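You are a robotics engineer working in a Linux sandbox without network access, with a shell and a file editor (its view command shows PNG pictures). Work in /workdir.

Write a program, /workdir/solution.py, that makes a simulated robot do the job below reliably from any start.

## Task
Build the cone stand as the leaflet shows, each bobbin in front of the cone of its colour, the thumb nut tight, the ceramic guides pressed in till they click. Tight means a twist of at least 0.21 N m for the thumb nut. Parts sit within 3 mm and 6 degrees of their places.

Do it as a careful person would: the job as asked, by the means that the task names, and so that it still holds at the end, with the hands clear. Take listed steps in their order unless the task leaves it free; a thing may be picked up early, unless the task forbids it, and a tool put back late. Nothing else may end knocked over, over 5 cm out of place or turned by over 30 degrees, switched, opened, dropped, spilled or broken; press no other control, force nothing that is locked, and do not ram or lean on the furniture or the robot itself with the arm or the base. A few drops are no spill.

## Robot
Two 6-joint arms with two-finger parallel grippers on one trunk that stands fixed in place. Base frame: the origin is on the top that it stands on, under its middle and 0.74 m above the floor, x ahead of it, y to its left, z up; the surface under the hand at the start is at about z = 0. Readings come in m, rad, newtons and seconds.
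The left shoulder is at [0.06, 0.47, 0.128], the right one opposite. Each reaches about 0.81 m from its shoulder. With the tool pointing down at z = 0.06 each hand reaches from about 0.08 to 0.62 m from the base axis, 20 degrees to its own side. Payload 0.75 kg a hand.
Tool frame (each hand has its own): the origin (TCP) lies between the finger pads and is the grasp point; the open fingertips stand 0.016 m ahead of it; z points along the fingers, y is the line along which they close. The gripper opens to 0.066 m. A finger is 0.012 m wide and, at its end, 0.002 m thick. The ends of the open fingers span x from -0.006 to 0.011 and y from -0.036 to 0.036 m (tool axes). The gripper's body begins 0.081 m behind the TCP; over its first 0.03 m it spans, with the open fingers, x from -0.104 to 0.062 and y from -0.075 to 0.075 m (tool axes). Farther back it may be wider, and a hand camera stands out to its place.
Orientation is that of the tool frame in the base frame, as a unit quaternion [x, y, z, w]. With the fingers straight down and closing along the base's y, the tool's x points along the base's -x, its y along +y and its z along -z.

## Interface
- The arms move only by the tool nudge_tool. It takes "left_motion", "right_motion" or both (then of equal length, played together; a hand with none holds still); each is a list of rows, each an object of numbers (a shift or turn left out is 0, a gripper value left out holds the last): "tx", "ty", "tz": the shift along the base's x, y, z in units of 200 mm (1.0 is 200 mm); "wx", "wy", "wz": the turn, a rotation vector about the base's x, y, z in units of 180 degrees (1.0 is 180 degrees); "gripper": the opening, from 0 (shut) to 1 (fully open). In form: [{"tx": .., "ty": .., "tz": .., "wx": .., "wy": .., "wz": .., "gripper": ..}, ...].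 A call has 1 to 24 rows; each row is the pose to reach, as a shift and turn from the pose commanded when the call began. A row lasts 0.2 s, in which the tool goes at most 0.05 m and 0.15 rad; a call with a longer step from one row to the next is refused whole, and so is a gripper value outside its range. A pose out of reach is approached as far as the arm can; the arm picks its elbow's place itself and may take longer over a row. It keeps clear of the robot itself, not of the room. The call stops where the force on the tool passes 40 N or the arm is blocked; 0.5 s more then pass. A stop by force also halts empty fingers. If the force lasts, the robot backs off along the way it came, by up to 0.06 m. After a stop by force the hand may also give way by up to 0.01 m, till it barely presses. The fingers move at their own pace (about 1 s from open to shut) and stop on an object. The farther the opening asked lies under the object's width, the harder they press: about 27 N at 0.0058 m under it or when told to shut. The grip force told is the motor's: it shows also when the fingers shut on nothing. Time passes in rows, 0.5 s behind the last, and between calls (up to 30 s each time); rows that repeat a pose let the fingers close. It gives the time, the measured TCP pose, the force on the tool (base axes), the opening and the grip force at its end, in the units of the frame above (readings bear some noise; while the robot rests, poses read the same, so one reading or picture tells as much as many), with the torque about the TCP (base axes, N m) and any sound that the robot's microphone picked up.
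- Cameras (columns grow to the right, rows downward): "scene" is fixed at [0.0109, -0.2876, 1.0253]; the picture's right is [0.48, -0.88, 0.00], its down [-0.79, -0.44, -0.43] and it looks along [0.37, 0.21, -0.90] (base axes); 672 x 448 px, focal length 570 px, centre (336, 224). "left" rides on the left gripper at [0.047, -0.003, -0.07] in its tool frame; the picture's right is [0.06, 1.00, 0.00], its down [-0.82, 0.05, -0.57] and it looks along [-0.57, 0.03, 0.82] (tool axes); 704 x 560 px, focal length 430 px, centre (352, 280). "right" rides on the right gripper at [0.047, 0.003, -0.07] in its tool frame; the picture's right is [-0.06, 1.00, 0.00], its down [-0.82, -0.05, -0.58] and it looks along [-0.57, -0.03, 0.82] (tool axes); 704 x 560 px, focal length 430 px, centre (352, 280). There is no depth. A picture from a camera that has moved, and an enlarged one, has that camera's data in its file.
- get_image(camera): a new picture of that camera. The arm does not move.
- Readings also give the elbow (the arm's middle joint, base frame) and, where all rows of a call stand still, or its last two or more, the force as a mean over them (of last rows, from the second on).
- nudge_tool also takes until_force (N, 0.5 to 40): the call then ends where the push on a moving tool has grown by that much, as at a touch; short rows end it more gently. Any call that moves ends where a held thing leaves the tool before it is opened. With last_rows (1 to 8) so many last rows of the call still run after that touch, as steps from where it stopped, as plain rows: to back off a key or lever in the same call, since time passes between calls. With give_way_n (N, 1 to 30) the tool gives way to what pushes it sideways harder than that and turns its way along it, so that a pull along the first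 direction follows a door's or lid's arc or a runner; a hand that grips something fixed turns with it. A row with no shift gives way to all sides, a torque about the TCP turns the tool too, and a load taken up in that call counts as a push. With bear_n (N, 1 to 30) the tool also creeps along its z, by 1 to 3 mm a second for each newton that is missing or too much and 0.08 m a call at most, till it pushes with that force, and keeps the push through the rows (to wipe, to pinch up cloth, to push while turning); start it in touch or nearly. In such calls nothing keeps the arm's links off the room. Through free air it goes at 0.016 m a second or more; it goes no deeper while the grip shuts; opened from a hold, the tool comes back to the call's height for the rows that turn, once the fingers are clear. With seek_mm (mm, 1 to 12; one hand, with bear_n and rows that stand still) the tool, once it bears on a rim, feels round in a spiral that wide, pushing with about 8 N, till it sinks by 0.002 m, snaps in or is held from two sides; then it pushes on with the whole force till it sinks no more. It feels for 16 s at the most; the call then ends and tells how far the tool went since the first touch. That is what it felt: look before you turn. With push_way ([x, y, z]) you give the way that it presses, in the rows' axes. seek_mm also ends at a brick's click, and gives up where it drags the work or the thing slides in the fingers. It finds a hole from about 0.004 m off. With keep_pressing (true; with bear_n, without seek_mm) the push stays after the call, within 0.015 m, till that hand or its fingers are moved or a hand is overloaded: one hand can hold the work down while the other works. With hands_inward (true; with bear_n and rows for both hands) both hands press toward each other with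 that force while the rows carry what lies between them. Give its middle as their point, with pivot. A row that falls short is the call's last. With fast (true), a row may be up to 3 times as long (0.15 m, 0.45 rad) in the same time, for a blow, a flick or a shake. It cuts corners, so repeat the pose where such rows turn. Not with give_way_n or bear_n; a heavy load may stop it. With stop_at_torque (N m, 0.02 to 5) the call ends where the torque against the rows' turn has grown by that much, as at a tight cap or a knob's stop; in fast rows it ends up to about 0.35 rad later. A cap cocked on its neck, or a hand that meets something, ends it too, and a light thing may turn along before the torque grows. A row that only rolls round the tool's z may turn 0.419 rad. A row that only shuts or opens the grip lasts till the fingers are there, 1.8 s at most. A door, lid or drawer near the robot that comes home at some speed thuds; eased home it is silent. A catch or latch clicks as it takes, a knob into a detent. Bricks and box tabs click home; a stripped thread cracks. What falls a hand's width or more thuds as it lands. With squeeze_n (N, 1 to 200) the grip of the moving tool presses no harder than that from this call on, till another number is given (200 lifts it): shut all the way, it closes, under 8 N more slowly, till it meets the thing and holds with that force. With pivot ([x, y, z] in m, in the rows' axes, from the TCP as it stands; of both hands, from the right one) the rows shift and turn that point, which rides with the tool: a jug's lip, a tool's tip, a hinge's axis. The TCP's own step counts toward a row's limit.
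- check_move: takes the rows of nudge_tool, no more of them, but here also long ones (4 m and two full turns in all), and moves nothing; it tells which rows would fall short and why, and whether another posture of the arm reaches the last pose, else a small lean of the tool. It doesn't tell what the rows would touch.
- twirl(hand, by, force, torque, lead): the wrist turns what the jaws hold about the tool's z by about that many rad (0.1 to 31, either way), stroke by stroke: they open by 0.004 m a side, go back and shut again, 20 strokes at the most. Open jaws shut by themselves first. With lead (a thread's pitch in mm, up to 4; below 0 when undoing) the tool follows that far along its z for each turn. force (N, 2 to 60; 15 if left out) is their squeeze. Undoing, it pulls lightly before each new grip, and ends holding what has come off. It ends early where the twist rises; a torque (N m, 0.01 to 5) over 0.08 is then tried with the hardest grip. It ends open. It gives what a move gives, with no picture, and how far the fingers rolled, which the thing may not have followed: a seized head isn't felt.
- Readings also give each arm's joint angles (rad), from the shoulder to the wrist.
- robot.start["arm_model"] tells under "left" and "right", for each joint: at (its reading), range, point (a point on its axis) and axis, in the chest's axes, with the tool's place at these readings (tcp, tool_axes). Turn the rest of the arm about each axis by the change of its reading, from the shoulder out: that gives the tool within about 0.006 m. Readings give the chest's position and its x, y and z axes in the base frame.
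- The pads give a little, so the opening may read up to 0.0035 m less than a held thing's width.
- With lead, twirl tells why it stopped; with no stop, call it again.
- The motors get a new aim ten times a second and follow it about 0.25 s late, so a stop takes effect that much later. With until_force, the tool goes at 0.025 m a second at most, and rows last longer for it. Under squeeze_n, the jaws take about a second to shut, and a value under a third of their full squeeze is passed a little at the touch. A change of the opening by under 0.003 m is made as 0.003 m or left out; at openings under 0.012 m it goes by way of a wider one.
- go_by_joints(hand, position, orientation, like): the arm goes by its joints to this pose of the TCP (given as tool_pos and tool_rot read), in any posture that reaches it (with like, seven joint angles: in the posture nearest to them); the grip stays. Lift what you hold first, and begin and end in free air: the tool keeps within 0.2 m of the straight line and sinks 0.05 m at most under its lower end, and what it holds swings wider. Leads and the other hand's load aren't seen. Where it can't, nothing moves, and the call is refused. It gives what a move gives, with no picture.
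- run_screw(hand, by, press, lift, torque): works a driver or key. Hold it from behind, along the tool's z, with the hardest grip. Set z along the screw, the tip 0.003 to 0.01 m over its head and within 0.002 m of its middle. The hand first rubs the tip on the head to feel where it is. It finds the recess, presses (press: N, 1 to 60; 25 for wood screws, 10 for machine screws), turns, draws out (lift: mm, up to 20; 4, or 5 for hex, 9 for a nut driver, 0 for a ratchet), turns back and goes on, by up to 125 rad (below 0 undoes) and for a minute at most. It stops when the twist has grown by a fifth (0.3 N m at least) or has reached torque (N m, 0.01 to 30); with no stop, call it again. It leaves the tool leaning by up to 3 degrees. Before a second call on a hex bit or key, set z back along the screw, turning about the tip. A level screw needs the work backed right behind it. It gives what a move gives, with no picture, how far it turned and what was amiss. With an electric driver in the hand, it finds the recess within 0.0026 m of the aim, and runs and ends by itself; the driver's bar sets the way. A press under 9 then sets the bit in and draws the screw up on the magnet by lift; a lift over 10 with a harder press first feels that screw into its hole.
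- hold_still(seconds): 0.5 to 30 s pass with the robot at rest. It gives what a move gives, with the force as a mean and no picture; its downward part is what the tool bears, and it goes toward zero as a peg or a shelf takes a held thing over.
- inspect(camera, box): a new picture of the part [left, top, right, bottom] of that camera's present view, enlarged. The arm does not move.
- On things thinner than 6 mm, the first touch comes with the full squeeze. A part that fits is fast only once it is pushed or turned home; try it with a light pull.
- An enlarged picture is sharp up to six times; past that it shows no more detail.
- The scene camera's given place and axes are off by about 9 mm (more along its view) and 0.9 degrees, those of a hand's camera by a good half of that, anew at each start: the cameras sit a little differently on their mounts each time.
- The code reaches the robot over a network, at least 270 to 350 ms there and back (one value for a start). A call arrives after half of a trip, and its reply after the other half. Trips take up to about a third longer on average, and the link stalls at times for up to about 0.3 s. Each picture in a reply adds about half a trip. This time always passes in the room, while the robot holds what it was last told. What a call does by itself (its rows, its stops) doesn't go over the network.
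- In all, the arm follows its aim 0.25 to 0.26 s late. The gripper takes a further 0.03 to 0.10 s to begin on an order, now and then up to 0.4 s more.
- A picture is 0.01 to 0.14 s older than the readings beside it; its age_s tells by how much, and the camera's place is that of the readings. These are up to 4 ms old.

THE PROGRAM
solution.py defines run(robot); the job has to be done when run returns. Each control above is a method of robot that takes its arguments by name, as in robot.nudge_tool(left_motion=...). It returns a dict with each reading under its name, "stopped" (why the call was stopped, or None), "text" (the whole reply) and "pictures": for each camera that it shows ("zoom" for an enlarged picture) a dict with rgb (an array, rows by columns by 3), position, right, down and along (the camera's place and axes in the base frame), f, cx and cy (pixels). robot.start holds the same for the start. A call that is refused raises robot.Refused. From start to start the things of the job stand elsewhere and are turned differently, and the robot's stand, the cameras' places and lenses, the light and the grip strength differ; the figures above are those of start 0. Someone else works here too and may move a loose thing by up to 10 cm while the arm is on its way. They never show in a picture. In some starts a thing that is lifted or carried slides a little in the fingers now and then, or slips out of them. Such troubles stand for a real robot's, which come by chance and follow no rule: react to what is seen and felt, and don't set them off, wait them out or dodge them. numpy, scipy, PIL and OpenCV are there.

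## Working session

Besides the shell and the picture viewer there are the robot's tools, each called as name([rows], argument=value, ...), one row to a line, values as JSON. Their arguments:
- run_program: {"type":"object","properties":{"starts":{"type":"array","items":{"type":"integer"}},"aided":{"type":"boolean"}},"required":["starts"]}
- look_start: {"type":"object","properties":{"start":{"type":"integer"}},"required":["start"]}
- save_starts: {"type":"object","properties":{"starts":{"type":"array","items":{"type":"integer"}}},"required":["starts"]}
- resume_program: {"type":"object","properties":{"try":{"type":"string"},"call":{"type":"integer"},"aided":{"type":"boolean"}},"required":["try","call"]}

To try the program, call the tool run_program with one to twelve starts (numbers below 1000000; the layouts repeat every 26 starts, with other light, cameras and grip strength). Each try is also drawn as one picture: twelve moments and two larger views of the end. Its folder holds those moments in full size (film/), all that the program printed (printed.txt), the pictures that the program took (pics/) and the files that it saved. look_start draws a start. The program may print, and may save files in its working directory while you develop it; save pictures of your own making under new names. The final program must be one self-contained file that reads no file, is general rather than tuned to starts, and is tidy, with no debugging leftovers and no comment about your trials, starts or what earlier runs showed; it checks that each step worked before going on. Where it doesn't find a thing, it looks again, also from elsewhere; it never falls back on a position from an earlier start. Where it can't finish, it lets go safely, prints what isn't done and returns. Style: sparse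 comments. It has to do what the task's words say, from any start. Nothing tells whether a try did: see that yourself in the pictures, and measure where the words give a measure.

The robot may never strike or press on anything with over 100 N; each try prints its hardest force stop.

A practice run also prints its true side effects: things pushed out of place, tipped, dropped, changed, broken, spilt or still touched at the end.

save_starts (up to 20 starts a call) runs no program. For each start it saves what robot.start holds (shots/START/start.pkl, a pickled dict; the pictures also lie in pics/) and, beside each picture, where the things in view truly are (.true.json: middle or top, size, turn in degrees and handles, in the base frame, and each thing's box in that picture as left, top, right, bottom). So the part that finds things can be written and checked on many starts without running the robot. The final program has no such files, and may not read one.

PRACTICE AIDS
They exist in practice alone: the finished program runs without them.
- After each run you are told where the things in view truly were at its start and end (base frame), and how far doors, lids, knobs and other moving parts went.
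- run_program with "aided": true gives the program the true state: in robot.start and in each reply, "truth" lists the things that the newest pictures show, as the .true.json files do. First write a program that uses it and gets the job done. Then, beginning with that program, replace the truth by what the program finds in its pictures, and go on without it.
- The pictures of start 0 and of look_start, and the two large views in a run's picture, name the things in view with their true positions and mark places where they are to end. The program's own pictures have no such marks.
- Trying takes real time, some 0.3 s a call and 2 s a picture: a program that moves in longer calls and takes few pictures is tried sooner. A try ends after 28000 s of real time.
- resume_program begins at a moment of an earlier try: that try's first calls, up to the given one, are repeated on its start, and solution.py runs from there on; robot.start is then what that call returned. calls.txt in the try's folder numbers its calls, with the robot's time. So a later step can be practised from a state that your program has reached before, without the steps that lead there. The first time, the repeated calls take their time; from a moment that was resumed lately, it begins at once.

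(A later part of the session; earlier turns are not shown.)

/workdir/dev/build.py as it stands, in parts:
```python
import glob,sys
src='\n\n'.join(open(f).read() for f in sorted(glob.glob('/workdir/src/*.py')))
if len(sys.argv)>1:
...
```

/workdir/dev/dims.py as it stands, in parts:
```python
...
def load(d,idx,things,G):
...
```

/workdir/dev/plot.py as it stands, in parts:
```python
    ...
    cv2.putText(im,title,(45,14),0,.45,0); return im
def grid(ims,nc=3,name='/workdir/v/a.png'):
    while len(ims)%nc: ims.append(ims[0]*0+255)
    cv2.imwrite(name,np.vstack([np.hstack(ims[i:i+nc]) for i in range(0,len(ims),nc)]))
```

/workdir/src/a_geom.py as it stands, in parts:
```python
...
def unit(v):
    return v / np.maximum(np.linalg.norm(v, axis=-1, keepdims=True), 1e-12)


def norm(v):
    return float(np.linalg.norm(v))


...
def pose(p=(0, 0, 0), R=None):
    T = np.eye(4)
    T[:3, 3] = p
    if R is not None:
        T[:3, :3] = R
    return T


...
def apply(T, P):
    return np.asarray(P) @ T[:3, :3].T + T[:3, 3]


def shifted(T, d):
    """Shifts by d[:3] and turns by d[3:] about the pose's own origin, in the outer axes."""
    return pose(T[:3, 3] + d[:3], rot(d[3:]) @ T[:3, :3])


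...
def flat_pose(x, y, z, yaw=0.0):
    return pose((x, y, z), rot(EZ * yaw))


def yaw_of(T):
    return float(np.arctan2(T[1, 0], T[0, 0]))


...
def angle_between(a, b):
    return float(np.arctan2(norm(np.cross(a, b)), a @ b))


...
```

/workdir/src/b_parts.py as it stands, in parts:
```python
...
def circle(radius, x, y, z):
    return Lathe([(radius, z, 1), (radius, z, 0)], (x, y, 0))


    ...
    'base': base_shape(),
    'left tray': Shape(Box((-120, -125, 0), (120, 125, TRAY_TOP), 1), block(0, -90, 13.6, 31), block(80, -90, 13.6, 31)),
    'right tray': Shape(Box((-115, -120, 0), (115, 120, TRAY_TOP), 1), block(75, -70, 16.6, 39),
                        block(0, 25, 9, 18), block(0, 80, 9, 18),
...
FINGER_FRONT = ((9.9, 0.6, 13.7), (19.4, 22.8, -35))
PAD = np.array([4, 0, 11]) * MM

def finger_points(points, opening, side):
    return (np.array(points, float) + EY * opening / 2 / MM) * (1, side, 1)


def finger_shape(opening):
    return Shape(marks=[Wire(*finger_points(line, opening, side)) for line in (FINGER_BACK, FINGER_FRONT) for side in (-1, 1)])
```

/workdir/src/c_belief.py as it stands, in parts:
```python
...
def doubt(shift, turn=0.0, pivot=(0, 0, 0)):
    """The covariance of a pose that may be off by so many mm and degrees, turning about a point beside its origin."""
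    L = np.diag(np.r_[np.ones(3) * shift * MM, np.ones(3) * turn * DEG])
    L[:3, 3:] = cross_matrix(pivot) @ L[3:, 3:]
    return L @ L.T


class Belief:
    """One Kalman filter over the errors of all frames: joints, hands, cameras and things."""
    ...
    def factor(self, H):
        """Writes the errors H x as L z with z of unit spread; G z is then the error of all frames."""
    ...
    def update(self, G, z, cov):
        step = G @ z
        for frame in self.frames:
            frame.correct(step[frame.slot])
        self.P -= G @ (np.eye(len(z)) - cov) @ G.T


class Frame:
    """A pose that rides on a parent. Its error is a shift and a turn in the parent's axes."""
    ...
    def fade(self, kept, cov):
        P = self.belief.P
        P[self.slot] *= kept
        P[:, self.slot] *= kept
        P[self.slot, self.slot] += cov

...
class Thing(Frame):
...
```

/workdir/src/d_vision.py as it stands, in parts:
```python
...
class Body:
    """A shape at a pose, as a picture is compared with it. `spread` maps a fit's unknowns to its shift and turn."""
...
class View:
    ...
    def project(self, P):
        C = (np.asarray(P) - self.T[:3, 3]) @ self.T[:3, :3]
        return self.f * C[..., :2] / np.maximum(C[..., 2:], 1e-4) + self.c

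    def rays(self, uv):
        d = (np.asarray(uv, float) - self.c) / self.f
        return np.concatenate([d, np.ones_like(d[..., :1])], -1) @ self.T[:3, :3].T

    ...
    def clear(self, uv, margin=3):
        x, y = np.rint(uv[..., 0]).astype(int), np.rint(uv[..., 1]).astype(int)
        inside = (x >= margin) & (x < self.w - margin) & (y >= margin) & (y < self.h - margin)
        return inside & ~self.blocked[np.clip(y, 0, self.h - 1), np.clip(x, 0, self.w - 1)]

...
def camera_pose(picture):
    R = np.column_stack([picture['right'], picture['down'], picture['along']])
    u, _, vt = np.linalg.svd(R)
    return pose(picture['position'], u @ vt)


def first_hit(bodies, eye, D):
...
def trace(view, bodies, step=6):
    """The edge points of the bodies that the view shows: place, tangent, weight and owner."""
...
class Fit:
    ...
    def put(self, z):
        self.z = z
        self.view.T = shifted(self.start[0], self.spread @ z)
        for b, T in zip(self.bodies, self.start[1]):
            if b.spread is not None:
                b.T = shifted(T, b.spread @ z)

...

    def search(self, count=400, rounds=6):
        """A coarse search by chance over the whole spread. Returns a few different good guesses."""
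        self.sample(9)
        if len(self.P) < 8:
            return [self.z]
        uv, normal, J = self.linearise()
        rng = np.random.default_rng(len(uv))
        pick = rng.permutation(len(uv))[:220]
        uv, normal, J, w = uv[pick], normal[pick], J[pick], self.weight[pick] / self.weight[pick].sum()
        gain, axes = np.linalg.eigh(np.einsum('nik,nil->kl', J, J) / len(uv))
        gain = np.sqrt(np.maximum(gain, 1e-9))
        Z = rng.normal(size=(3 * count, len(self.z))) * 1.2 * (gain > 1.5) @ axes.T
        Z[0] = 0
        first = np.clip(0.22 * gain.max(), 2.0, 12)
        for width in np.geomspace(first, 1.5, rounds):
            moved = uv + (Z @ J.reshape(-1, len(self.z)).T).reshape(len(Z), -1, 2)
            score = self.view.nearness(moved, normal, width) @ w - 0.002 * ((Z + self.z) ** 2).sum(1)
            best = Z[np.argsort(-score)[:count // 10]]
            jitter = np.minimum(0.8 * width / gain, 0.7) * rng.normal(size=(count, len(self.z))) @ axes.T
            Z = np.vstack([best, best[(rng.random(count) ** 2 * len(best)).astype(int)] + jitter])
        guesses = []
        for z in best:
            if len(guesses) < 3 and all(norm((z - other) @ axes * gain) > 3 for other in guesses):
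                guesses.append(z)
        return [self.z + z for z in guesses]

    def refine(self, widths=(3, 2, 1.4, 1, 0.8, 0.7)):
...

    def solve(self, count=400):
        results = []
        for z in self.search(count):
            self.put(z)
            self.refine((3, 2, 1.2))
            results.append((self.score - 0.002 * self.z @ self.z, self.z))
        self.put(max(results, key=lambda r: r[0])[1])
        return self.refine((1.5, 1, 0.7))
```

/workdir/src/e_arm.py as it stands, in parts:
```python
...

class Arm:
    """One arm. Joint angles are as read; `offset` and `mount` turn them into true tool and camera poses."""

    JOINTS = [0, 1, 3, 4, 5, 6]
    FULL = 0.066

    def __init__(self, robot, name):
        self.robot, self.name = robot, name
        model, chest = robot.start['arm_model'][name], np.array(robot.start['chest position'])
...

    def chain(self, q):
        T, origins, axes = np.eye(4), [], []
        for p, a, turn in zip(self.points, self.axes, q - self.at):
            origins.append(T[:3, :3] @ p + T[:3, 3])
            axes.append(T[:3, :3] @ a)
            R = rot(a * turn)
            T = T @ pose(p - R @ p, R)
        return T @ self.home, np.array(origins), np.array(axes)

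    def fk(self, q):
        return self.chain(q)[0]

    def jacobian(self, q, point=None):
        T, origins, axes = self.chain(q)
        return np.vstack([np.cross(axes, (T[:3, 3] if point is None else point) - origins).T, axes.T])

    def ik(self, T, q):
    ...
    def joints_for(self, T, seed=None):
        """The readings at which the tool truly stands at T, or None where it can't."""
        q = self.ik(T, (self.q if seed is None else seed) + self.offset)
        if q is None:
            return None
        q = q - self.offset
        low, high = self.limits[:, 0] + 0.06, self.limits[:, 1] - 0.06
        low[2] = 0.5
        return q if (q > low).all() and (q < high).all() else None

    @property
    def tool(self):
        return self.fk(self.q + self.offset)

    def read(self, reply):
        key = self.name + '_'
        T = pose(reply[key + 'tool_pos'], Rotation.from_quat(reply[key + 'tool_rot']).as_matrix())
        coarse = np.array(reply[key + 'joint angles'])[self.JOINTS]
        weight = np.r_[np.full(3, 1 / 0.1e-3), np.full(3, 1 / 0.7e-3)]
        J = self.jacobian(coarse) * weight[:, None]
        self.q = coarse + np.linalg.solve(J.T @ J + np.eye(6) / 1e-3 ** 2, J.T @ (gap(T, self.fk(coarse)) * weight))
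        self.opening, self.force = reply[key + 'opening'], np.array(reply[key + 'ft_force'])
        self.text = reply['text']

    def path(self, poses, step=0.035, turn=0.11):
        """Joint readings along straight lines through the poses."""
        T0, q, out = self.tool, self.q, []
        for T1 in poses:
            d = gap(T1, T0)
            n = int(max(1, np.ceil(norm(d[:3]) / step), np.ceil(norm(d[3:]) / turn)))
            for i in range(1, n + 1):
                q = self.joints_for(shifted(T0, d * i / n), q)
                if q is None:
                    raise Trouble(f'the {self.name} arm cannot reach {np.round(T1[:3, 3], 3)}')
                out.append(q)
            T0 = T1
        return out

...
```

```bash
cd /workdir && python3 - <<'EOF'
s=open('src/e_arm.py').read()
a=s.index('class Arm:'); b=s.index('    def chain(self, q):')
s=s[:a]+'''class Arm(Frame):
    """One arm. Its error as a frame is that of its joint readings; `hand` takes up what these don't explain."""

    JOINTS = [0, 1, 3, 4, 5, 6]
    FULL = 0.066
    SLACK = doubt(0.8, 0.15)

    def __init__(self, robot, belief, name):
        super().__init__(belief, None, np.eye(4), np.eye(6) * (2 * DEG) ** 2)
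        self.robot, self.name = robot, name
        model, chest = robot.start['arm_model'][name], np.array(robot.start['chest position'])
        self.limits = np.array(model['range'])[self.JOINTS]
        self.points = np.array(model['point'])[self.JOINTS] + chest
        self.axes = unit(np.array(model['axis'])[self.JOINTS])
        self.home = pose(model['tcp'] + chest, Rotation.from_matrix(np.transpose(model['tool_axes'])).as_matrix())
        self.q = self.q_home = np.array(model['at'])[self.JOINTS]
        self.shoulder = self.points[1]
        self.mount = inv(self.home) @ camera_pose(robot.start['pictures'][name])
        self.hand = Frame(belief, self, np.eye(4), self.SLACK)
        self.camera = Frame(belief, self.hand, self.mount, doubt(4, 0.6))
        self.fingers = Thing(belief, 'fingers')
        self.fingers.put(self.hand.T, doubt(0.3, 0.2), self.hand)
        self.offset, self.bias, self.last_way = np.zeros(6), np.zeros(6), np.zeros(6)
        self.friction = np.array([3.5, 16, 8, 4, 4, 3]) * 1e-3
        self.load = None
        self.read(robot.start)
        self.command = self.fk(self.q)

    @property
    def T(self):
        return self.fk(self.q + self.offset)

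    @property
    def tool(self):
        return self.hand.T

    def motion(self, point):
        M = np.zeros((6, len(self.belief.P)))
        M[:, self.slot] = self.jacobian(self.q + self.offset, point)
        return M

    def correct(self, step):
        self.offset = self.offset + step

'''+s[b:]
s=s.replace('q - self.at','q - self.q_home')
s=s.replace('''        q = self.ik(T, (self.q if seed is None else seed) + self.offset)''','''        q = self.ik(T @ inv(self.hand.local), (self.q if seed is None else seed) + self.offset)''')
a=s.index('''    @property
    def tool(self):
        return self.fk(self.q + self.offset)

    def read'''); b=s.index('    def path(self')
s=s[:a]+'''    def stand_at(self, q):
        kept = np.exp(-norm(q - self.q) / 0.8 - 0.003)
        self.hand.local = shifted(np.eye(4), gap(self.hand.local, np.eye(4)) * kept)
        self.hand.fade(kept, (1 - kept ** 2) * self.SLACK)
        self.q = q

    def read(self, reply):
        key = self.name + '_'
        T = pose(reply[key + 'tool_pos'], Rotation.from_quat(reply[key + 'tool_rot']).as_matrix())
        coarse = np.array(reply[key + 'joint angles'])[self.JOINTS]
        weight = np.r_[np.full(3, 1 / 0.1e-3), np.full(3, 1 / 0.7e-3)]
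        J = self.jacobian(coarse) * weight[:, None]
        self.stand_at(coarse + np.linalg.solve(J.T @ J + np.eye(6) / 1e-3 ** 2, J.T @ (gap(T, self.fk(coarse)) * weight)))
        self.opening, self.force = reply[key + 'opening'], np.array(reply[key + 'ft_force'])
        self.text = reply['text']

    def view(self, picture):
        q = self.ik(camera_pose(picture) @ inv(self.mount), self.q)
        self.stand_at(self.q if q is None else q)
        view = View(picture, self.camera)
        self.fingers.shape = finger_shape(self.opening)
        return view

    def hide_fingers(self, view):
        mask = np.zeros((view.h, view.w), np.uint8)
        for side in (-1, 1):
            uv = view.project(apply(self.fingers.T, finger_points(FINGER_OUTLINE, self.opening, side) * MM))
            cv2.fillPoly(mask, [np.rint(uv).astype(np.int32)], 1)
            cv2.polylines(mask, [np.rint(uv).astype(np.int32)], True, 1, int(3 + view.f / 70))
        view.blocked = mask > 0
        return view

'''+s[b:]
open('src/e_arm.py','w').write(s)
s=open('src/b_parts.py').read()
s=s.replace('PAD = np','FINGER_OUTLINE = ((-26, 6.7, -53.4), (-1.4, 0, 16.7), (9.3, 0, 16.7), (9.9, 0.6, 13.7), (19.4, 22.8, -35), (19.4, 90, -35), (-26, 160, -53.4))\nPAD = np')
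open('src/b_parts.py','w').write(s)
EOF
cat > src/f_eyes.py <<'EOF'
# ---------------------------------------------------------------- looking

class Eyes:
    def __init__(self, robot):
        self.robot, self.belief = robot, Belief()
        self.left, self.right = (Arm(robot, self.belief, name) for name in ('left', 'right'))
        self.things = []

    def add(self, kind):
        self.things.append(Thing(self.belief, kind))
        return self.things[-1]

    def compare(self, view, things):
        """A fit of these things to the view; the other known things only hide them."""
        L, G = self.belief.factor(np.vstack([f.motion(f.T[:3, 3]) for f in [view.camera, *things]]))
        bodies = [Body(t.shape, t.T, L[6 * i + 6:6 * i + 12]) for i, t in enumerate(things)]
        bodies += [Body(t.shape, t.T, traced=False) for t in self.things if t.known and t not in things]
        view.T = view.camera.T
        fit = Fit(view, bodies, L[:6])
        fit.gain = G
        return fit

    def accept(self, fit):
        self.belief.update(fit.gain, fit.z, fit.cov)
        fit.view.T = fit.view.camera.T
EOF
cat > dev/vis.py <<'EOF'
import sys,pickle,time,glob,json
for f in sorted(glob.glob('/workdir/src/*.py')): exec(compile(open(f).read(),f,'exec'))
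np.set_printoptions(linewidth=200,suppress=True,precision=2)
def overlay(view,bodies,scale=1,fit=None,crop=None,gamma=0.8,text=None):
    im=(255*(view.rgb[:,:,::-1]/255.)**gamma).astype(np.uint8)
    im[view.blocked]=im[view.blocked]//2+np.array([30,0,0],np.uint8)
    if fit is not None and hasattr(fit,'uv'): uv,m=fit.uv,fit.match
    else:
        P,t,w,o=trace(view,bodies,4); uv=view.project(P); m=np.ones(len(uv))
    if crop is not None:
        x0,y0,x1,y1=[int(c) for c in crop]; x0=max(x0,0); y0=max(y0,0); im=im[y0:y1,x0:x1]; uv=uv-[x0,y0]
    im=cv2.resize(im,None,fx=scale,fy=scale,interpolation=cv2.INTER_CUBIC if scale>1 else cv2.INTER_AREA)
    for p,mm in zip(uv,m):
        q=(p+.5)*scale-.5
        cv2.circle(im,(int(q[0]*16),int(q[1]*16)),12,(0,255,0) if mm>.5 else (255,0,255),-1,cv2.LINE_AA,4)
    im=np.ascontiguousarray(im[::-1,::-1] if view.h!=448 else im)
    if text: cv2.putText(im,str(text),(4,16),0,.5,(0,255,255),1)
    return im
def montage(ims,nc=2,name='/workdir/v/a.png'):
    H=max(i.shape[0] for i in ims); W=max(i.shape[1] for i in ims)
    ims=[cv2.copyMakeBorder(i,0,H-i.shape[0],0,W-i.shape[1],0) for i in ims]
    while len(ims)%nc: ims.append(ims[0]*0)
    cv2.imwrite(name,np.vstack([np.hstack(ims[i:i+nc]) for i in range(0,len(ims),nc)]))
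class Fake:
    def __init__(s,start): s.start=start
EOF
cat > dev/t8.py <<'EOF'
exec(open('/workdir/dev/vis.py').read())
R=[];ims=[]
for s in range(32):
    st=pickle.load(open(f'shots/{s}/start.pkl','rb')); E=Eyes(Fake(st))
    for arm in (E.left,E.right):
        t=time.time(); v=arm.view(st['pictures'][arm.name]); F=E.compare(v,[arm.fingers]).solve(); E.accept(F)
        g=gap(arm.camera.local,arm.mount); R.append(np.r_[g[:3]/MM,g[3:]/DEG,F.score,time.time()-t])
        if s<2: arm.hide_fingers(v); ims.append(overlay(v,F.bodies,.8,F))
R=np.array(R); print(R[::2].mean(0),R[1::2].mean(0),R.std(0),np.sort(R[:,6])[:12]); print(np.sqrt(np.diag(E.belief.P)[arm.camera.slot])*[1e3,1e3,1e3,57,57,57])
print(arm.mount.round(4)*1000)
montage(ims)
EOF
python3 dev/t8.py
```

```text
Traceback (most recent call last):
  File "/workdir/dev/t8.py", line 4, in <module>
    st=pickle.load(open(f'shots/{s}/start.pkl','rb')); E=Eyes(Fake(st))
                                                         ~~~~^^^^^^^^^^
  File "/workdir/src/f_eyes.py", line 6, in __init__
    self.left, self.right = (Arm(robot, self.belief, name) for name in ('left', 'right'))
    ^^^^^^^^^^^^^^^^^^^^^
  File "/workdir/src/f_eyes.py", line 6, in <genexpr>
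    self.left, self.right = (Arm(robot, self.belief, name) for name in ('left', 'right'))
                             ~~~^^^^^^^^^^^^^^^^^^^^^^^^^^
  File "/workdir/src/e_arm.py", line 28, in __init__
    self.fingers.put(self.hand.T, doubt(0.3, 0.2), self.hand)
                     ^^^^^^^^^^^
  File "/workdir/src/c_belief.py", line 62, in T
    return self.local if self.parent is None else self.parent.T @ self.local
                                                  ^^^^^^^^^^^^^
  File "/workdir/src/e_arm.py", line 37, in T
    return self.fk(self.q + self.offset)
                            ^^^^^^^^^^^
AttributeError: 'Arm' object has no attribute 'offset'
```

View /workdir/v/a.png

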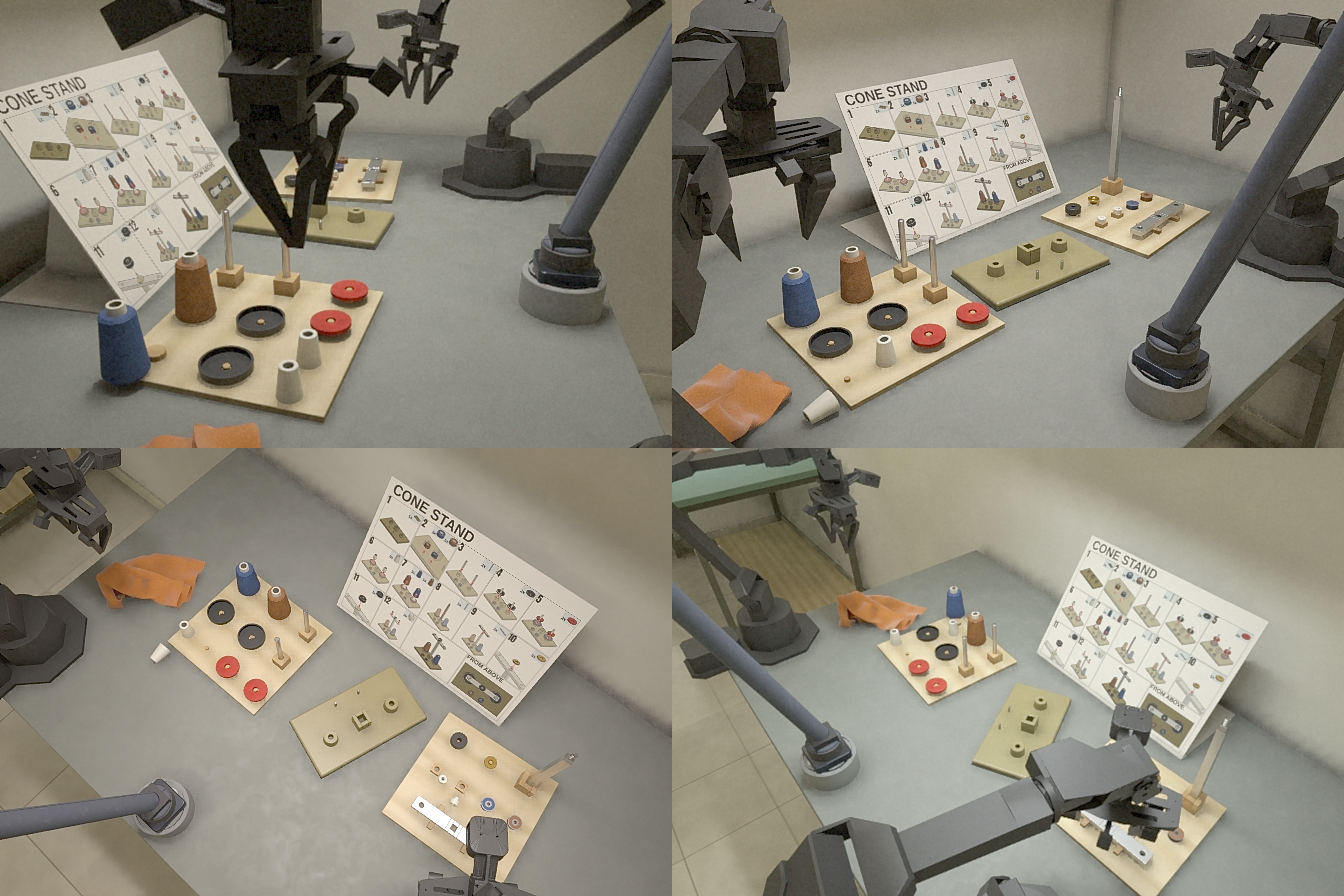

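```bash
cd /workdir && python3 - <<'EOF'
s=open('src/e_arm.py').read()
l="        self.offset, self.bias, self.last_way = np.zeros(6), np.zeros(6), np.zeros(6)\n"
s=s.replace(l,'').replace("        self.shoulder = self.points[1]\n","        self.shoulder = self.points[1]\n"+l)
open('src/e_arm.py','w').write(s)
EOF
python3 dev/t8.py
```

```text
[-0.13 -0.17  0.68 -0.09 -0.05 -0.    0.9   0.19] [-1.49  1.1   1.03  0.11 -0.1   0.19  0.92  0.18] [3.55 3.51 4.82 0.29 0.25 0.53 0.09 0.03] [0.52 0.53 0.62 0.73 0.77 0.9  0.91 0.91 0.92 0.92 0.92 0.92]
[0.43 0.51 0.38 0.22 0.23 0.21]
[[ -59.4 -817.  -573.6   46.8]
 [ 998.2  -49.1  -33.4    2.1]
 [  -0.9 -574.6  818.4  -69.9]
 [   0.     0.     0.  1000. ]]
```

```bash
cd /workdir && cat > dev/t8.py <<'EOF'
exec(open('/workdir/dev/vis.py').read())
R=[];ims=[]
for s in range(32):
    st=pickle.load(open(f'shots/{s}/start.pkl','rb')); E=Eyes(Fake(st))
    for arm in (E.left,E.right):
        t=time.time(); v=arm.view(st['pictures'][arm.name]); F=E.compare(v,[arm.fingers]).solve(); E.accept(F)
        g=gap(arm.camera.local,arm.mount); R.append(np.r_[g[:3]/MM,g[3:]/DEG,F.score,time.time()-t])
        if F.score<.85 or s==0: arm.hide_fingers(v); ims.append(overlay(v,F.bodies,.6,F,text=R[-1].round(1)[[0,1,2,6]]))
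montage(ims[:6],3)
EOF
python3 dev/t8.py
```

```text
Traceback (most recent call last):
  File "/workdir/dev/t8.py", line 8, in <module>
    if F.score<.85 or s==0: arm.hide_fingers(v); ims.append(overlay(v,F.bodies,.6,F,text=R[-1].round(1)[[0,1,2,6]]))
                                                            ~~~~~~~^^^^^^^^^^^^^^^^^^^^^^^^^^^^^^^^^^^^^^^^^^^^^^^^
  File "<string>", line 17, in overlay
ValueError: The truth value of an array with more than one element is ambiguous. Use a.any() or a.all()
```

View /workdir/v/a.png

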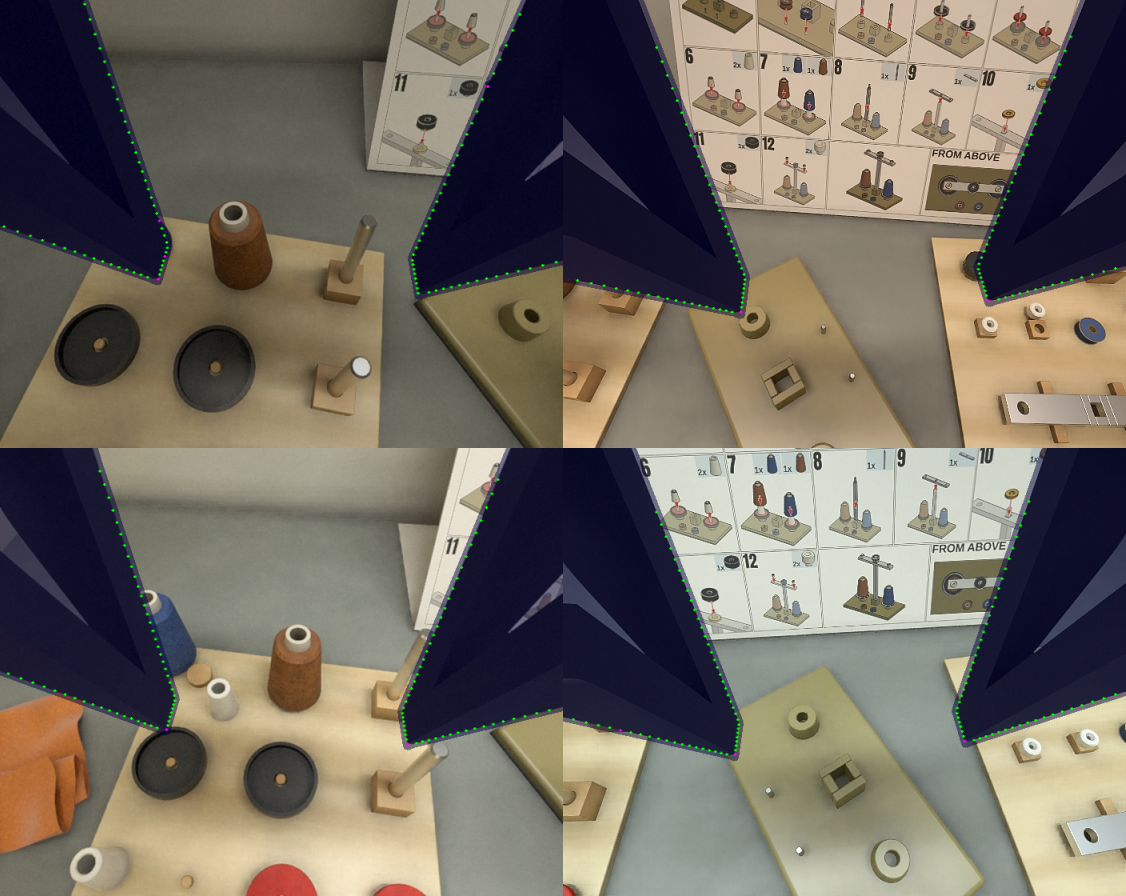

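```bash
cd /workdir && python3 - <<'EOF'
s=open('src/d_vision.py').read()
s=s.replace("def search(self, count=400, rounds=6):","def search(self, seed, count=400, rounds=7):")
s=s.replace("rng = np.random.default_rng(len(uv))","rng = np.random.default_rng(seed)")
s=s.replace("first = np.clip(0.22 * gain.max(), 2.0, 12)","first = np.clip(0.4 * gain.max(), 2.0, 14)")
a=s.index('    def solve(self')
s=s[:a]+'''    def solve(self, tries=1, enough=0.8):
        results = []
        for seed in range(tries):
            for z in self.search(seed):
                self.put(z)
                self.refine((3, 2, 1.2))
                results.append((self.score - 0.002 * self.z @ self.z, self.z))
            self.put(max(results, key=lambda r: r[0])[1])
            if self.refine((1.5, 1, 0.7)).score > enough:
                break
        return self
'''
open('src/d_vision.py','w').write(s)
EOF
sed -i 's/if text: cv2/if text is not None: cv2/' dev/vis.py
sed -i 's/\.solve()/.solve(4,.85)/' dev/t8.py; echo 'R=np.array(R); print(R[::2].mean(0),R[1::2].mean(0),R.std(0),np.sort(R[:,6])[:12])' >> dev/t8.py; python3 dev/t8.py
```

```text
[ 0.02 -0.67  0.32 -0.11 -0.06 -0.14  0.93  0.2 ] [-1.37  0.95  0.66  0.09 -0.09  0.14  0.93  0.19] [3.93 3.47 5.64 0.29 0.25 0.35 0.05 0.05] [0.54 0.9  0.91 0.91 0.91 0.92 0.92 0.92 0.92 0.92 0.92 0.92]
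```

```bash
cd /workdir && cat > dev/t8.py <<'EOF'
exec(open('/workdir/dev/vis.py').read())
R=[];ims=[]
for s in range(32):
    st=pickle.load(open(f'shots/{s}/start.pkl','rb')); E=Eyes(Fake(st))
    for arm in (E.left,E.right):
        t=time.time(); v=arm.view(st['pictures'][arm.name]); F=E.compare(v,[arm.fingers]).solve(8,.85); E.accept(F)
        g=gap(arm.camera.local,arm.mount); R.append(np.r_[g[:3]/MM,g[3:]/DEG,F.score,time.time()-t])
        if F.score<.85 or R[-1][-1]>.3: print(s,arm.name,R[-1])
R=np.array(R); print(np.abs(R).max(0))
EOF
python3 dev/t8.py
```

```text
0 left [-2.37  1.59  5.83 -0.12  0.28  0.01  0.93  0.43]
0 right [-4.86  5.03 -1.11  0.07  0.06 -0.52  0.94  0.37]
13 left [ -5.24 -10.46   0.8    0.33   0.39  -1.35   0.53   0.7 ]
[12.29 13.21 15.79  0.83  0.74  1.35  0.96  0.7 ]
```

```bash
cd /workdir && sed -i 's/self.mount, doubt(4, 0.6))/self.mount, doubt(6, 0.5))/' src/e_arm.py && python3 dev/t8.py && cat > dev/t9.py <<'EOF'
exec(open('/workdir/dev/vis.py').read())
# leaflet corners from scene pictures: bright quad
for s in (0,1,2,5,8,11,14,16,22,24):
    d=pickle.load(open(f'runs/009_start{s}/data.pkl','rb')); p=d['pics'][12]
    rgb=p['rgb'].astype(float); m=(rgb.min(2)>0.8*np.percentile(rgb.min(2),98))&(rgb[...,0]-rgb[...,2]<45)
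    m=cv2.morphologyEx(m.astype(np.uint8),cv2.MORPH_CLOSE,np.ones((7,7)))
    n,l,st,_=cv2.connectedComponentsWithStats(m); k=1+st[1:,4].argmax()
    c=cv2.convexHull(np.argwhere(l==k)[:,::-1].astype(np.int32)); q=cv2.approxPolyN(c,4)[0].astype(float)
    class C: T=camera_pose(p)
    v=View(p,C); D=v.rays(q); eye=v.T[:3,3]
    k=np.linalg.lstsq(np.c_[D[1],-D[2],D[3]],D[0],rcond=None)[0]; P=D*np.r_[1,k][:,None]
    lo=np.argsort(P[:,2])[:2]; P=eye+P*(0.001-eye[2])/P[lo,2].mean()
    b=P[lo]; t=np.delete(P,lo,0); w=b[0]-b[1]; up=t.mean(0)-b.mean(0)
    print(s,'foot',b.mean(0).round(3).tolist(),'w',round(norm(w),3),'h',round(norm(up),3),'lean',round(angle_between(up,EZ)/DEG,1),'yaw',round(np.arctan2(up[1],up[0])/DEG,1),'minx',b[:,0].min().round(3))
EOF
python3 dev/t9.py
```

```text
0 left [-2.36  1.61  5.87 -0.11  0.26  0.01  0.93  0.32]
0 right [-4.88  5.09 -1.11  0.08  0.07 -0.49  0.94  0.36]
13 left [ -5.37 -10.28   1.27   0.31   0.36  -1.29   0.54   0.5 ]
[12.33 13.4  15.84  0.75  0.68  1.29  0.96  0.5 ]
0 foot [0.547, -0.21, 0.001] w 0.425 h 0.303 lean 28.8 yaw -4.6 minx 0.53
1 foot [0.524, -0.201, 0.001] w 0.413 h 0.297 lean 31.7 yaw 1.8 minx 0.521
2 foot [0.574, 0.005, 0.001] w 0.435 h 0.312 lean 28.6 yaw -0.6 minx 0.574
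5 foot [0.536, -0.179, 0.001] w 0.44 h 0.324 lean 28.5 yaw -0.7 minx 0.488
8 foot [0.534, -0.078, 0.001] w 0.428 h 0.308 lean 29.5 yaw 4.6 minx 0.516
11 foot [0.519, -0.073, 0.001] w 0.423 h 0.303 lean 29.9 yaw -1.3 minx 0.517
14 foot [0.529, -0.008, 0.001] w 0.453 h 0.235 lean 30.2 yaw 0.1 minx 0.495
16 foot [0.528, 0.011, 0.001] w 0.418 h 0.304 lean 29.6 yaw -1.1 minx 0.526
22 foot [0.542, -0.024, 0.001] w 0.449 h 0.205 lean 29.2 yaw 0.5 minx 0.514
24 foot [0.537, -0.154, 0.001] w 0.429 h 0.305 lean 30.2 yaw -1.4 minx 0.535
```

```bash
cd /workdir && cat > dev/t8b.py <<'EOF'
exec(open('/workdir/dev/vis.py').read())
st=pickle.load(open(f'shots/13/start.pkl','rb')); E=Eyes(Fake(st)); arm=E.left
v=arm.view(st['pictures'][arm.name]); F=E.compare(v,[arm.fingers]).solve(8,.85)
montage([overlay(v,F.bodies,.8,F,gamma=.5)],1)
EOF
python3 dev/t8b.py
```

```text
(no output)
```

View /workdir/v/a.png

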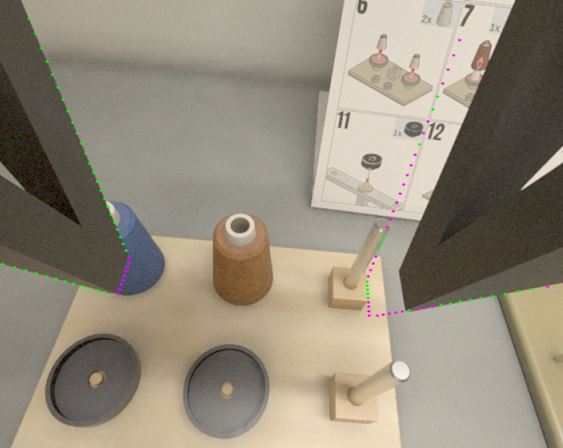

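```bash
cd /workdir && python3 - <<'EOF'
s=open('src/d_vision.py').read()
s=s.replace('''        for seed in range(tries):
            for z in self.search(seed):''','''        for seed in range(tries):
            if seed % 2:
                self.put(np.random.default_rng(seed).normal(size=len(self.z)))
            for z in self.search(seed):''')
open('src/d_vision.py','w').write(s)
EOF
sed -i 's/solve(8/solve(14/' dev/t8.py; python3 dev/t8.py
```

```text
0 left [-2.36  1.61  5.87 -0.11  0.26  0.01  0.93  0.6 ]
0 right [-4.88  5.09 -1.11  0.08  0.07 -0.49  0.94  0.42]
[12.33 13.4  15.84  0.75  0.68  0.83  0.96  0.6 ]
```

```bash
cd /workdir && cat >> src/d_vision.py <<'EOF'


def surface_pixels(view, bodies, body, count=9):
    """Colours from a grid of pixels that show this body and are well inside its outline."""
    corners = view.project(apply(body.T, body.shape.skin))
    low, high = np.clip(corners.min(0), 0, (view.w, view.h)), np.clip(corners.max(0), 0, (view.w, view.h))
    uv = np.stack(np.meshgrid(*np.linspace(low, high, count + 2)[1:-1].T), -1).reshape(-1, 2)
    uv = uv[view.clear(uv)]
    D, eye = view.rays(uv), view.T[:3, 3]
    own = first_hit([body], eye, D)
    uv = np.rint(uv[np.isfinite(own) & (own <= first_hit(bodies, eye, D))]).astype(int)
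    return np.exp(view.smooth[uv[:, 1], uv[:, 0]]) - 40
EOF
cat > dev/data.py <<'EOF'
exec(open('/workdir/dev/vis.py').read())
SET=(0,1,2,5,8,11,12,14,16,19,22,24)
def dataset(s,run='009'):
    d=pickle.load(open(f'/workdir/runs/{run}_start{s}/data.pkl','rb')); P=d['pics']
    st={**P[0]['read'],'text':'','pictures':{'left':P[0],'right':P[1]}}
    return st,P
def viewof(E,p):
    arm=getattr(E,p['cam']); arm.read({**p['read'],'text':''}); return arm,arm.hide_fingers(arm.view(p))
KIND={'cone stand base':'base','square mast':'mast','spindle':'spindle','cone dish':'dish','felt pad':'felt','cone holder':'holder','brown thread cone':'cone','blue thread cone':'cone','large brown bobbin':'bobbin','large blue bobbin':'bobbin','guide arm':'guide arm','thick washer':'washer','thumb nut':'nut'}
EOF
cat > dev/t10.py <<'EOF'
exec(open('/workdir/dev/data.py').read())
import collections
C=collections.defaultdict(list); SUP=collections.defaultdict(list); ims=[]
for s in SET:
    st,P=dataset(s); E=Eyes(Fake(st)); tr=P[0]['truth']
    for arm in (E.left,E.right): E.accept(E.compare(arm.view(st['pictures'][arm.name]),[arm.fingers]).solve(14,.85))
    for t in tr:
        if t['tilt']>5: continue
        th=E.add(KIND[t['name']]); th.name=t['name']; th.put(flat_pose(*t['centre'][:2],round(t['foot_top_z'][0],3),t['yaw']*DEG),doubt((.5,.5,0),(0,0,.4)))
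    sp=[t for t in E.things if t.kind=='spindle']; sp.sort(key=lambda t:t.T[0,3]); y=yaw_of(sp[0].T)-np.pi/2
    L=E.add('left tray'); L.name=L.kind; T=flat_pose(0,0,0,y); T[:2,3]=sp[0].T[:2,3]-apply(T,[0,-.09,0])[:2]; L.put(T,doubt((1,1,0),(0,0,.5)))
    m=[t for t in E.things if t.kind=='mast'][0]; R=E.add('right tray'); R.name=R.kind; T=flat_pose(0,0,0,yaw_of(m.T)+np.pi/2); T[:2,3]=m.T[:2,3]-apply(T,[.075,-.07,0])[:2]; R.put(T,doubt((1,1,0),(0,0,.5)))
    for k,x,y,z,a in TRAYS['right tray']:
        if k in('nut','guide') and not(k=='nut' and any(t.kind=='nut' for t in E.things)): th=E.add(k); th.name=k; th.put(R.T@flat_pose(x*MM,y*MM,z*MM),doubt((1,1,.5)))
    sc=[]
    for p in P[2:12]:
        arm,v=viewof(E,p); F=E.compare(v,E.things).solve(4,.6); sc.append(F.score)
        if F.score>.5: E.accept(F)
        else: ims.append(overlay(v,F.bodies,.6,F,text=(s,len(sc))))
        ref=np.vstack([surface_pixels(v,F.bodies,b,14) for t,b in zip(E.things,F.bodies) if 'tray' in t.kind])
        if len(ref)<20: continue
        ref=np.median(ref,0); C['ref'].append(np.log(ref))
        for t,b in zip(E.things,F.bodies):
            if b.seen>12:
                SUP[t.name].append(b.support)
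                px=surface_pixels(v,F.bodies,b)
                if len(px)>10 and b.support>.5: C[t.name].append(np.log((np.median(px,0)+10)/(ref+10)))
    print(s,np.array(sc),E.left.offset/DEG,E.right.offset/DEG)
for k,c in C.items():
    c=np.array(c); f=np.c_[c.mean(1),c[:,0]-c[:,1],c[:,2]-c[:,1]]
    print(f'{k:20s}',len(c),*[np.percentile(f[:,i],[2,50,98]) for i in range(3)],'sup',np.percentile(SUP[k],[5,25,50]) if k in SUP else'')
if ims: montage(ims[:6],3)
EOF
time python3 dev/t10.py
```

```text
0 [0.82 0.84 0.77 0.77 0.76 0.85 0.83 0.81 0.76 0.8 ] [-1.33 -0.07 -0.22  2.76  0.97 -2.3 ] [ 0.71  0.85 -0.77 -2.31  1.24 -1.5 ]
1 [0.85 0.84 0.77 0.77 0.77 0.84 0.8  0.78 0.78 0.78] [-0.87 -0.38  0.25  2.21 -0.12  1.12] [-0.7  -0.16 -0.01  1.51  0.37  0.06]
2 [0.74 0.84 0.74 0.82 0.78 0.82 0.79 0.76 0.72 0.83] [-1.17 -0.95  0.2   4.28 -0.43 -0.49] [-0.47  0.41 -0.46  0.38  1.02 -2.1 ]
5 [0.8  0.83 0.76 0.8  0.78 0.84 0.77 0.75 0.75 0.75] [ 0.43  0.74 -0.59 -1.82  0.66  4.22] [-0.39  1.28 -1.15 -2.33  3.35 -3.08]
8 [0.73 0.8  0.75 0.74 0.72 0.87 0.85 0.83 0.77 0.83] [ 0.59 -0.27  0.34  1.01 -1.88  2.02] [ 2.03  0.5  -0.57 -5.68  0.29  2.51]
11 [0.74 0.78 0.68 0.69 0.67 0.87 0.83 0.81 0.8  0.79] [-2.28 -0.52  0.13  5.14  1.07  1.39] [-1.6  -0.26 -0.08  2.83  1.31 -1.09]
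12 [0.84 0.84 0.78 0.78 0.79 0.84 0.81 0.78 0.78 0.8 ] [ 0.24 -0.81  0.16  1.1  -1.18  0.94] [ 0.08  0.66 -0.47 -0.57  0.88  1.76]
14 [0.7  0.75 0.69 0.75 0.68 0.77 0.75 0.77 0.72 0.78] [-0.2   0.2  -0.34 -0.24  0.64  2.51] [ 0.25  0.75 -0.75 -2.28  1.64 -2.43]
16 [0.8  0.73 0.77 0.75 0.71 0.81 0.77 0.75 0.72 0.78] [ 1.88  1.37 -1.63 -6.68  1.72 -0.21] [-1.46 -0.52  0.19  2.95  0.25 -3.2 ]
19 [0.72 0.74 0.72 0.71 0.71 0.87 0.83 0.82 0.79 0.81] [ 2.59 -0.09 -0.3  -3.58 -2.39  2.38] [-1.67  0.29 -0.34  2.76  1.31 -1.1 ]
22 [0.67 0.72 0.73 0.7  0.7  0.82 0.83 0.8  0.67 0.84] [ 0.4   0.68 -0.52 -1.46  0.48  2.86] [ 0.75 -0.43  0.6  -0.86 -1.64 -1.71]
24 [0.71 0.76 0.67 0.66 0.65 0.84 0.81 0.77 0.78 0.71] [-1.07  0.48 -0.6  -0.22  2.5   1.39] [ 1.6   0.08  0.16 -3.02 -1.27  3.17]
ref                  120 [4.74 5.1  5.42] [0.02 0.13 0.23] [-0.39 -0.31 -0.23] sup 
cone stand base      75 [-0.36 -0.29 -0.1 ] [-0.05 -0.03  0.07] [-0.16 -0.11 -0.02] sup [0.66 0.75 0.79]
spindle              77 [-0.6  -0.46 -0.25] [-0.05  0.03  0.08] [-0.04  0.03  0.11] sup [0.57 0.65 0.7 ]
felt pad             102 [-0.99 -0.78 -0.67] [1.01 1.04 1.13] [0.07 0.12 0.15] sup [0.7  0.75 0.79]
cone dish            106 [-1.36 -1.13 -0.84] [-0.11 -0.09 -0.06] [0.19 0.24 0.28] sup [0.55 0.64 0.7 ]
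guide arm            51 [-0.33 -0.04  0.31] [-0.12 -0.1  -0.05] [0.14 0.24 0.28] sup [0.71 0.77 0.83]
left tray            77 [-0.1  -0.    0.03] [-0.02  0.    0.02] [-0.04 -0.    0.02] sup [0.75 0.84 0.89]
right tray           71 [-0.09  0.    0.07] [-0.02 -0.    0.02] [-0.02  0.    0.05] sup [0.61 0.65 0.7 ]
nut                  49 [-1.29 -1.18 -0.96] [-0.1  -0.08  0.04] [0.1  0.19 0.26] sup [0.11 0.6  0.72]
guide                59 [-0.19  0.04  0.29] [-0.1  -0.06 -0.02] [0.07 0.18 0.23] sup [0.18 0.29 0.59]
square mast          40 [-0.8  -0.68 -0.4 ] [-0.12 -0.08 -0.02] [0.01 0.14 0.19] sup [0.6  0.71 0.76]
large blue bobbin    47 [-0.85 -0.65 -0.3 ] [-0.35 -0.3  -0.14] [0.37 0.47 0.62] sup [0.57 0.6  0.7 ]
thick washer         44 [-1.01 -0.77 -0.63] [0.13 0.16 0.19] [-0.64 -0.58 -0.48] sup [0.44 0.59 0.68]
large brown bobbin   34 [-0.88 -0.66 -0.46] [0.03 0.16 0.26] [-0.16 -0.1   0.06] sup [0.58 0.65 0.71]
cone holder          63 [-0.59 -0.32 -0.14] [-0.06 -0.02  0.01] [-0.04  0.04  0.12] sup [0.68 0.76 0.79]
brown thread cone    44 [-1.26 -1.09 -0.94] [0.33 0.35 0.38] [-0.36 -0.33 -0.28] sup [0.78 0.82 0.86]
blue thread cone     43 [-1.38 -1.12 -0.98] [-0.36 -0.33 -0.28] [0.53 0.61 0.66] sup [0.81 0.85 0.87]
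real	1m6.842s
user	2m7.443s
sys	0m1.145s
```

```bash
cd /workdir && export OMP_NUM_THREADS=1 OPENBLAS_NUM_THREADS=1 && python3 - <<'EOF'
exec(open('/workdir/dev/data.py').read())
ims=[]
for s in SET:
    st,P=dataset(s); im=P[6]['rgb'][::-1,::-1,::-1]; im=P[4]['rgb'][::-1,::-1,::-1]
    ims.append(cv2.resize(im[200:560,100:650],None,fx=.8,fy=.8,interpolation=cv2.INTER_AREA))
montage(ims,3)
EOF
```

```text
(no output)
```

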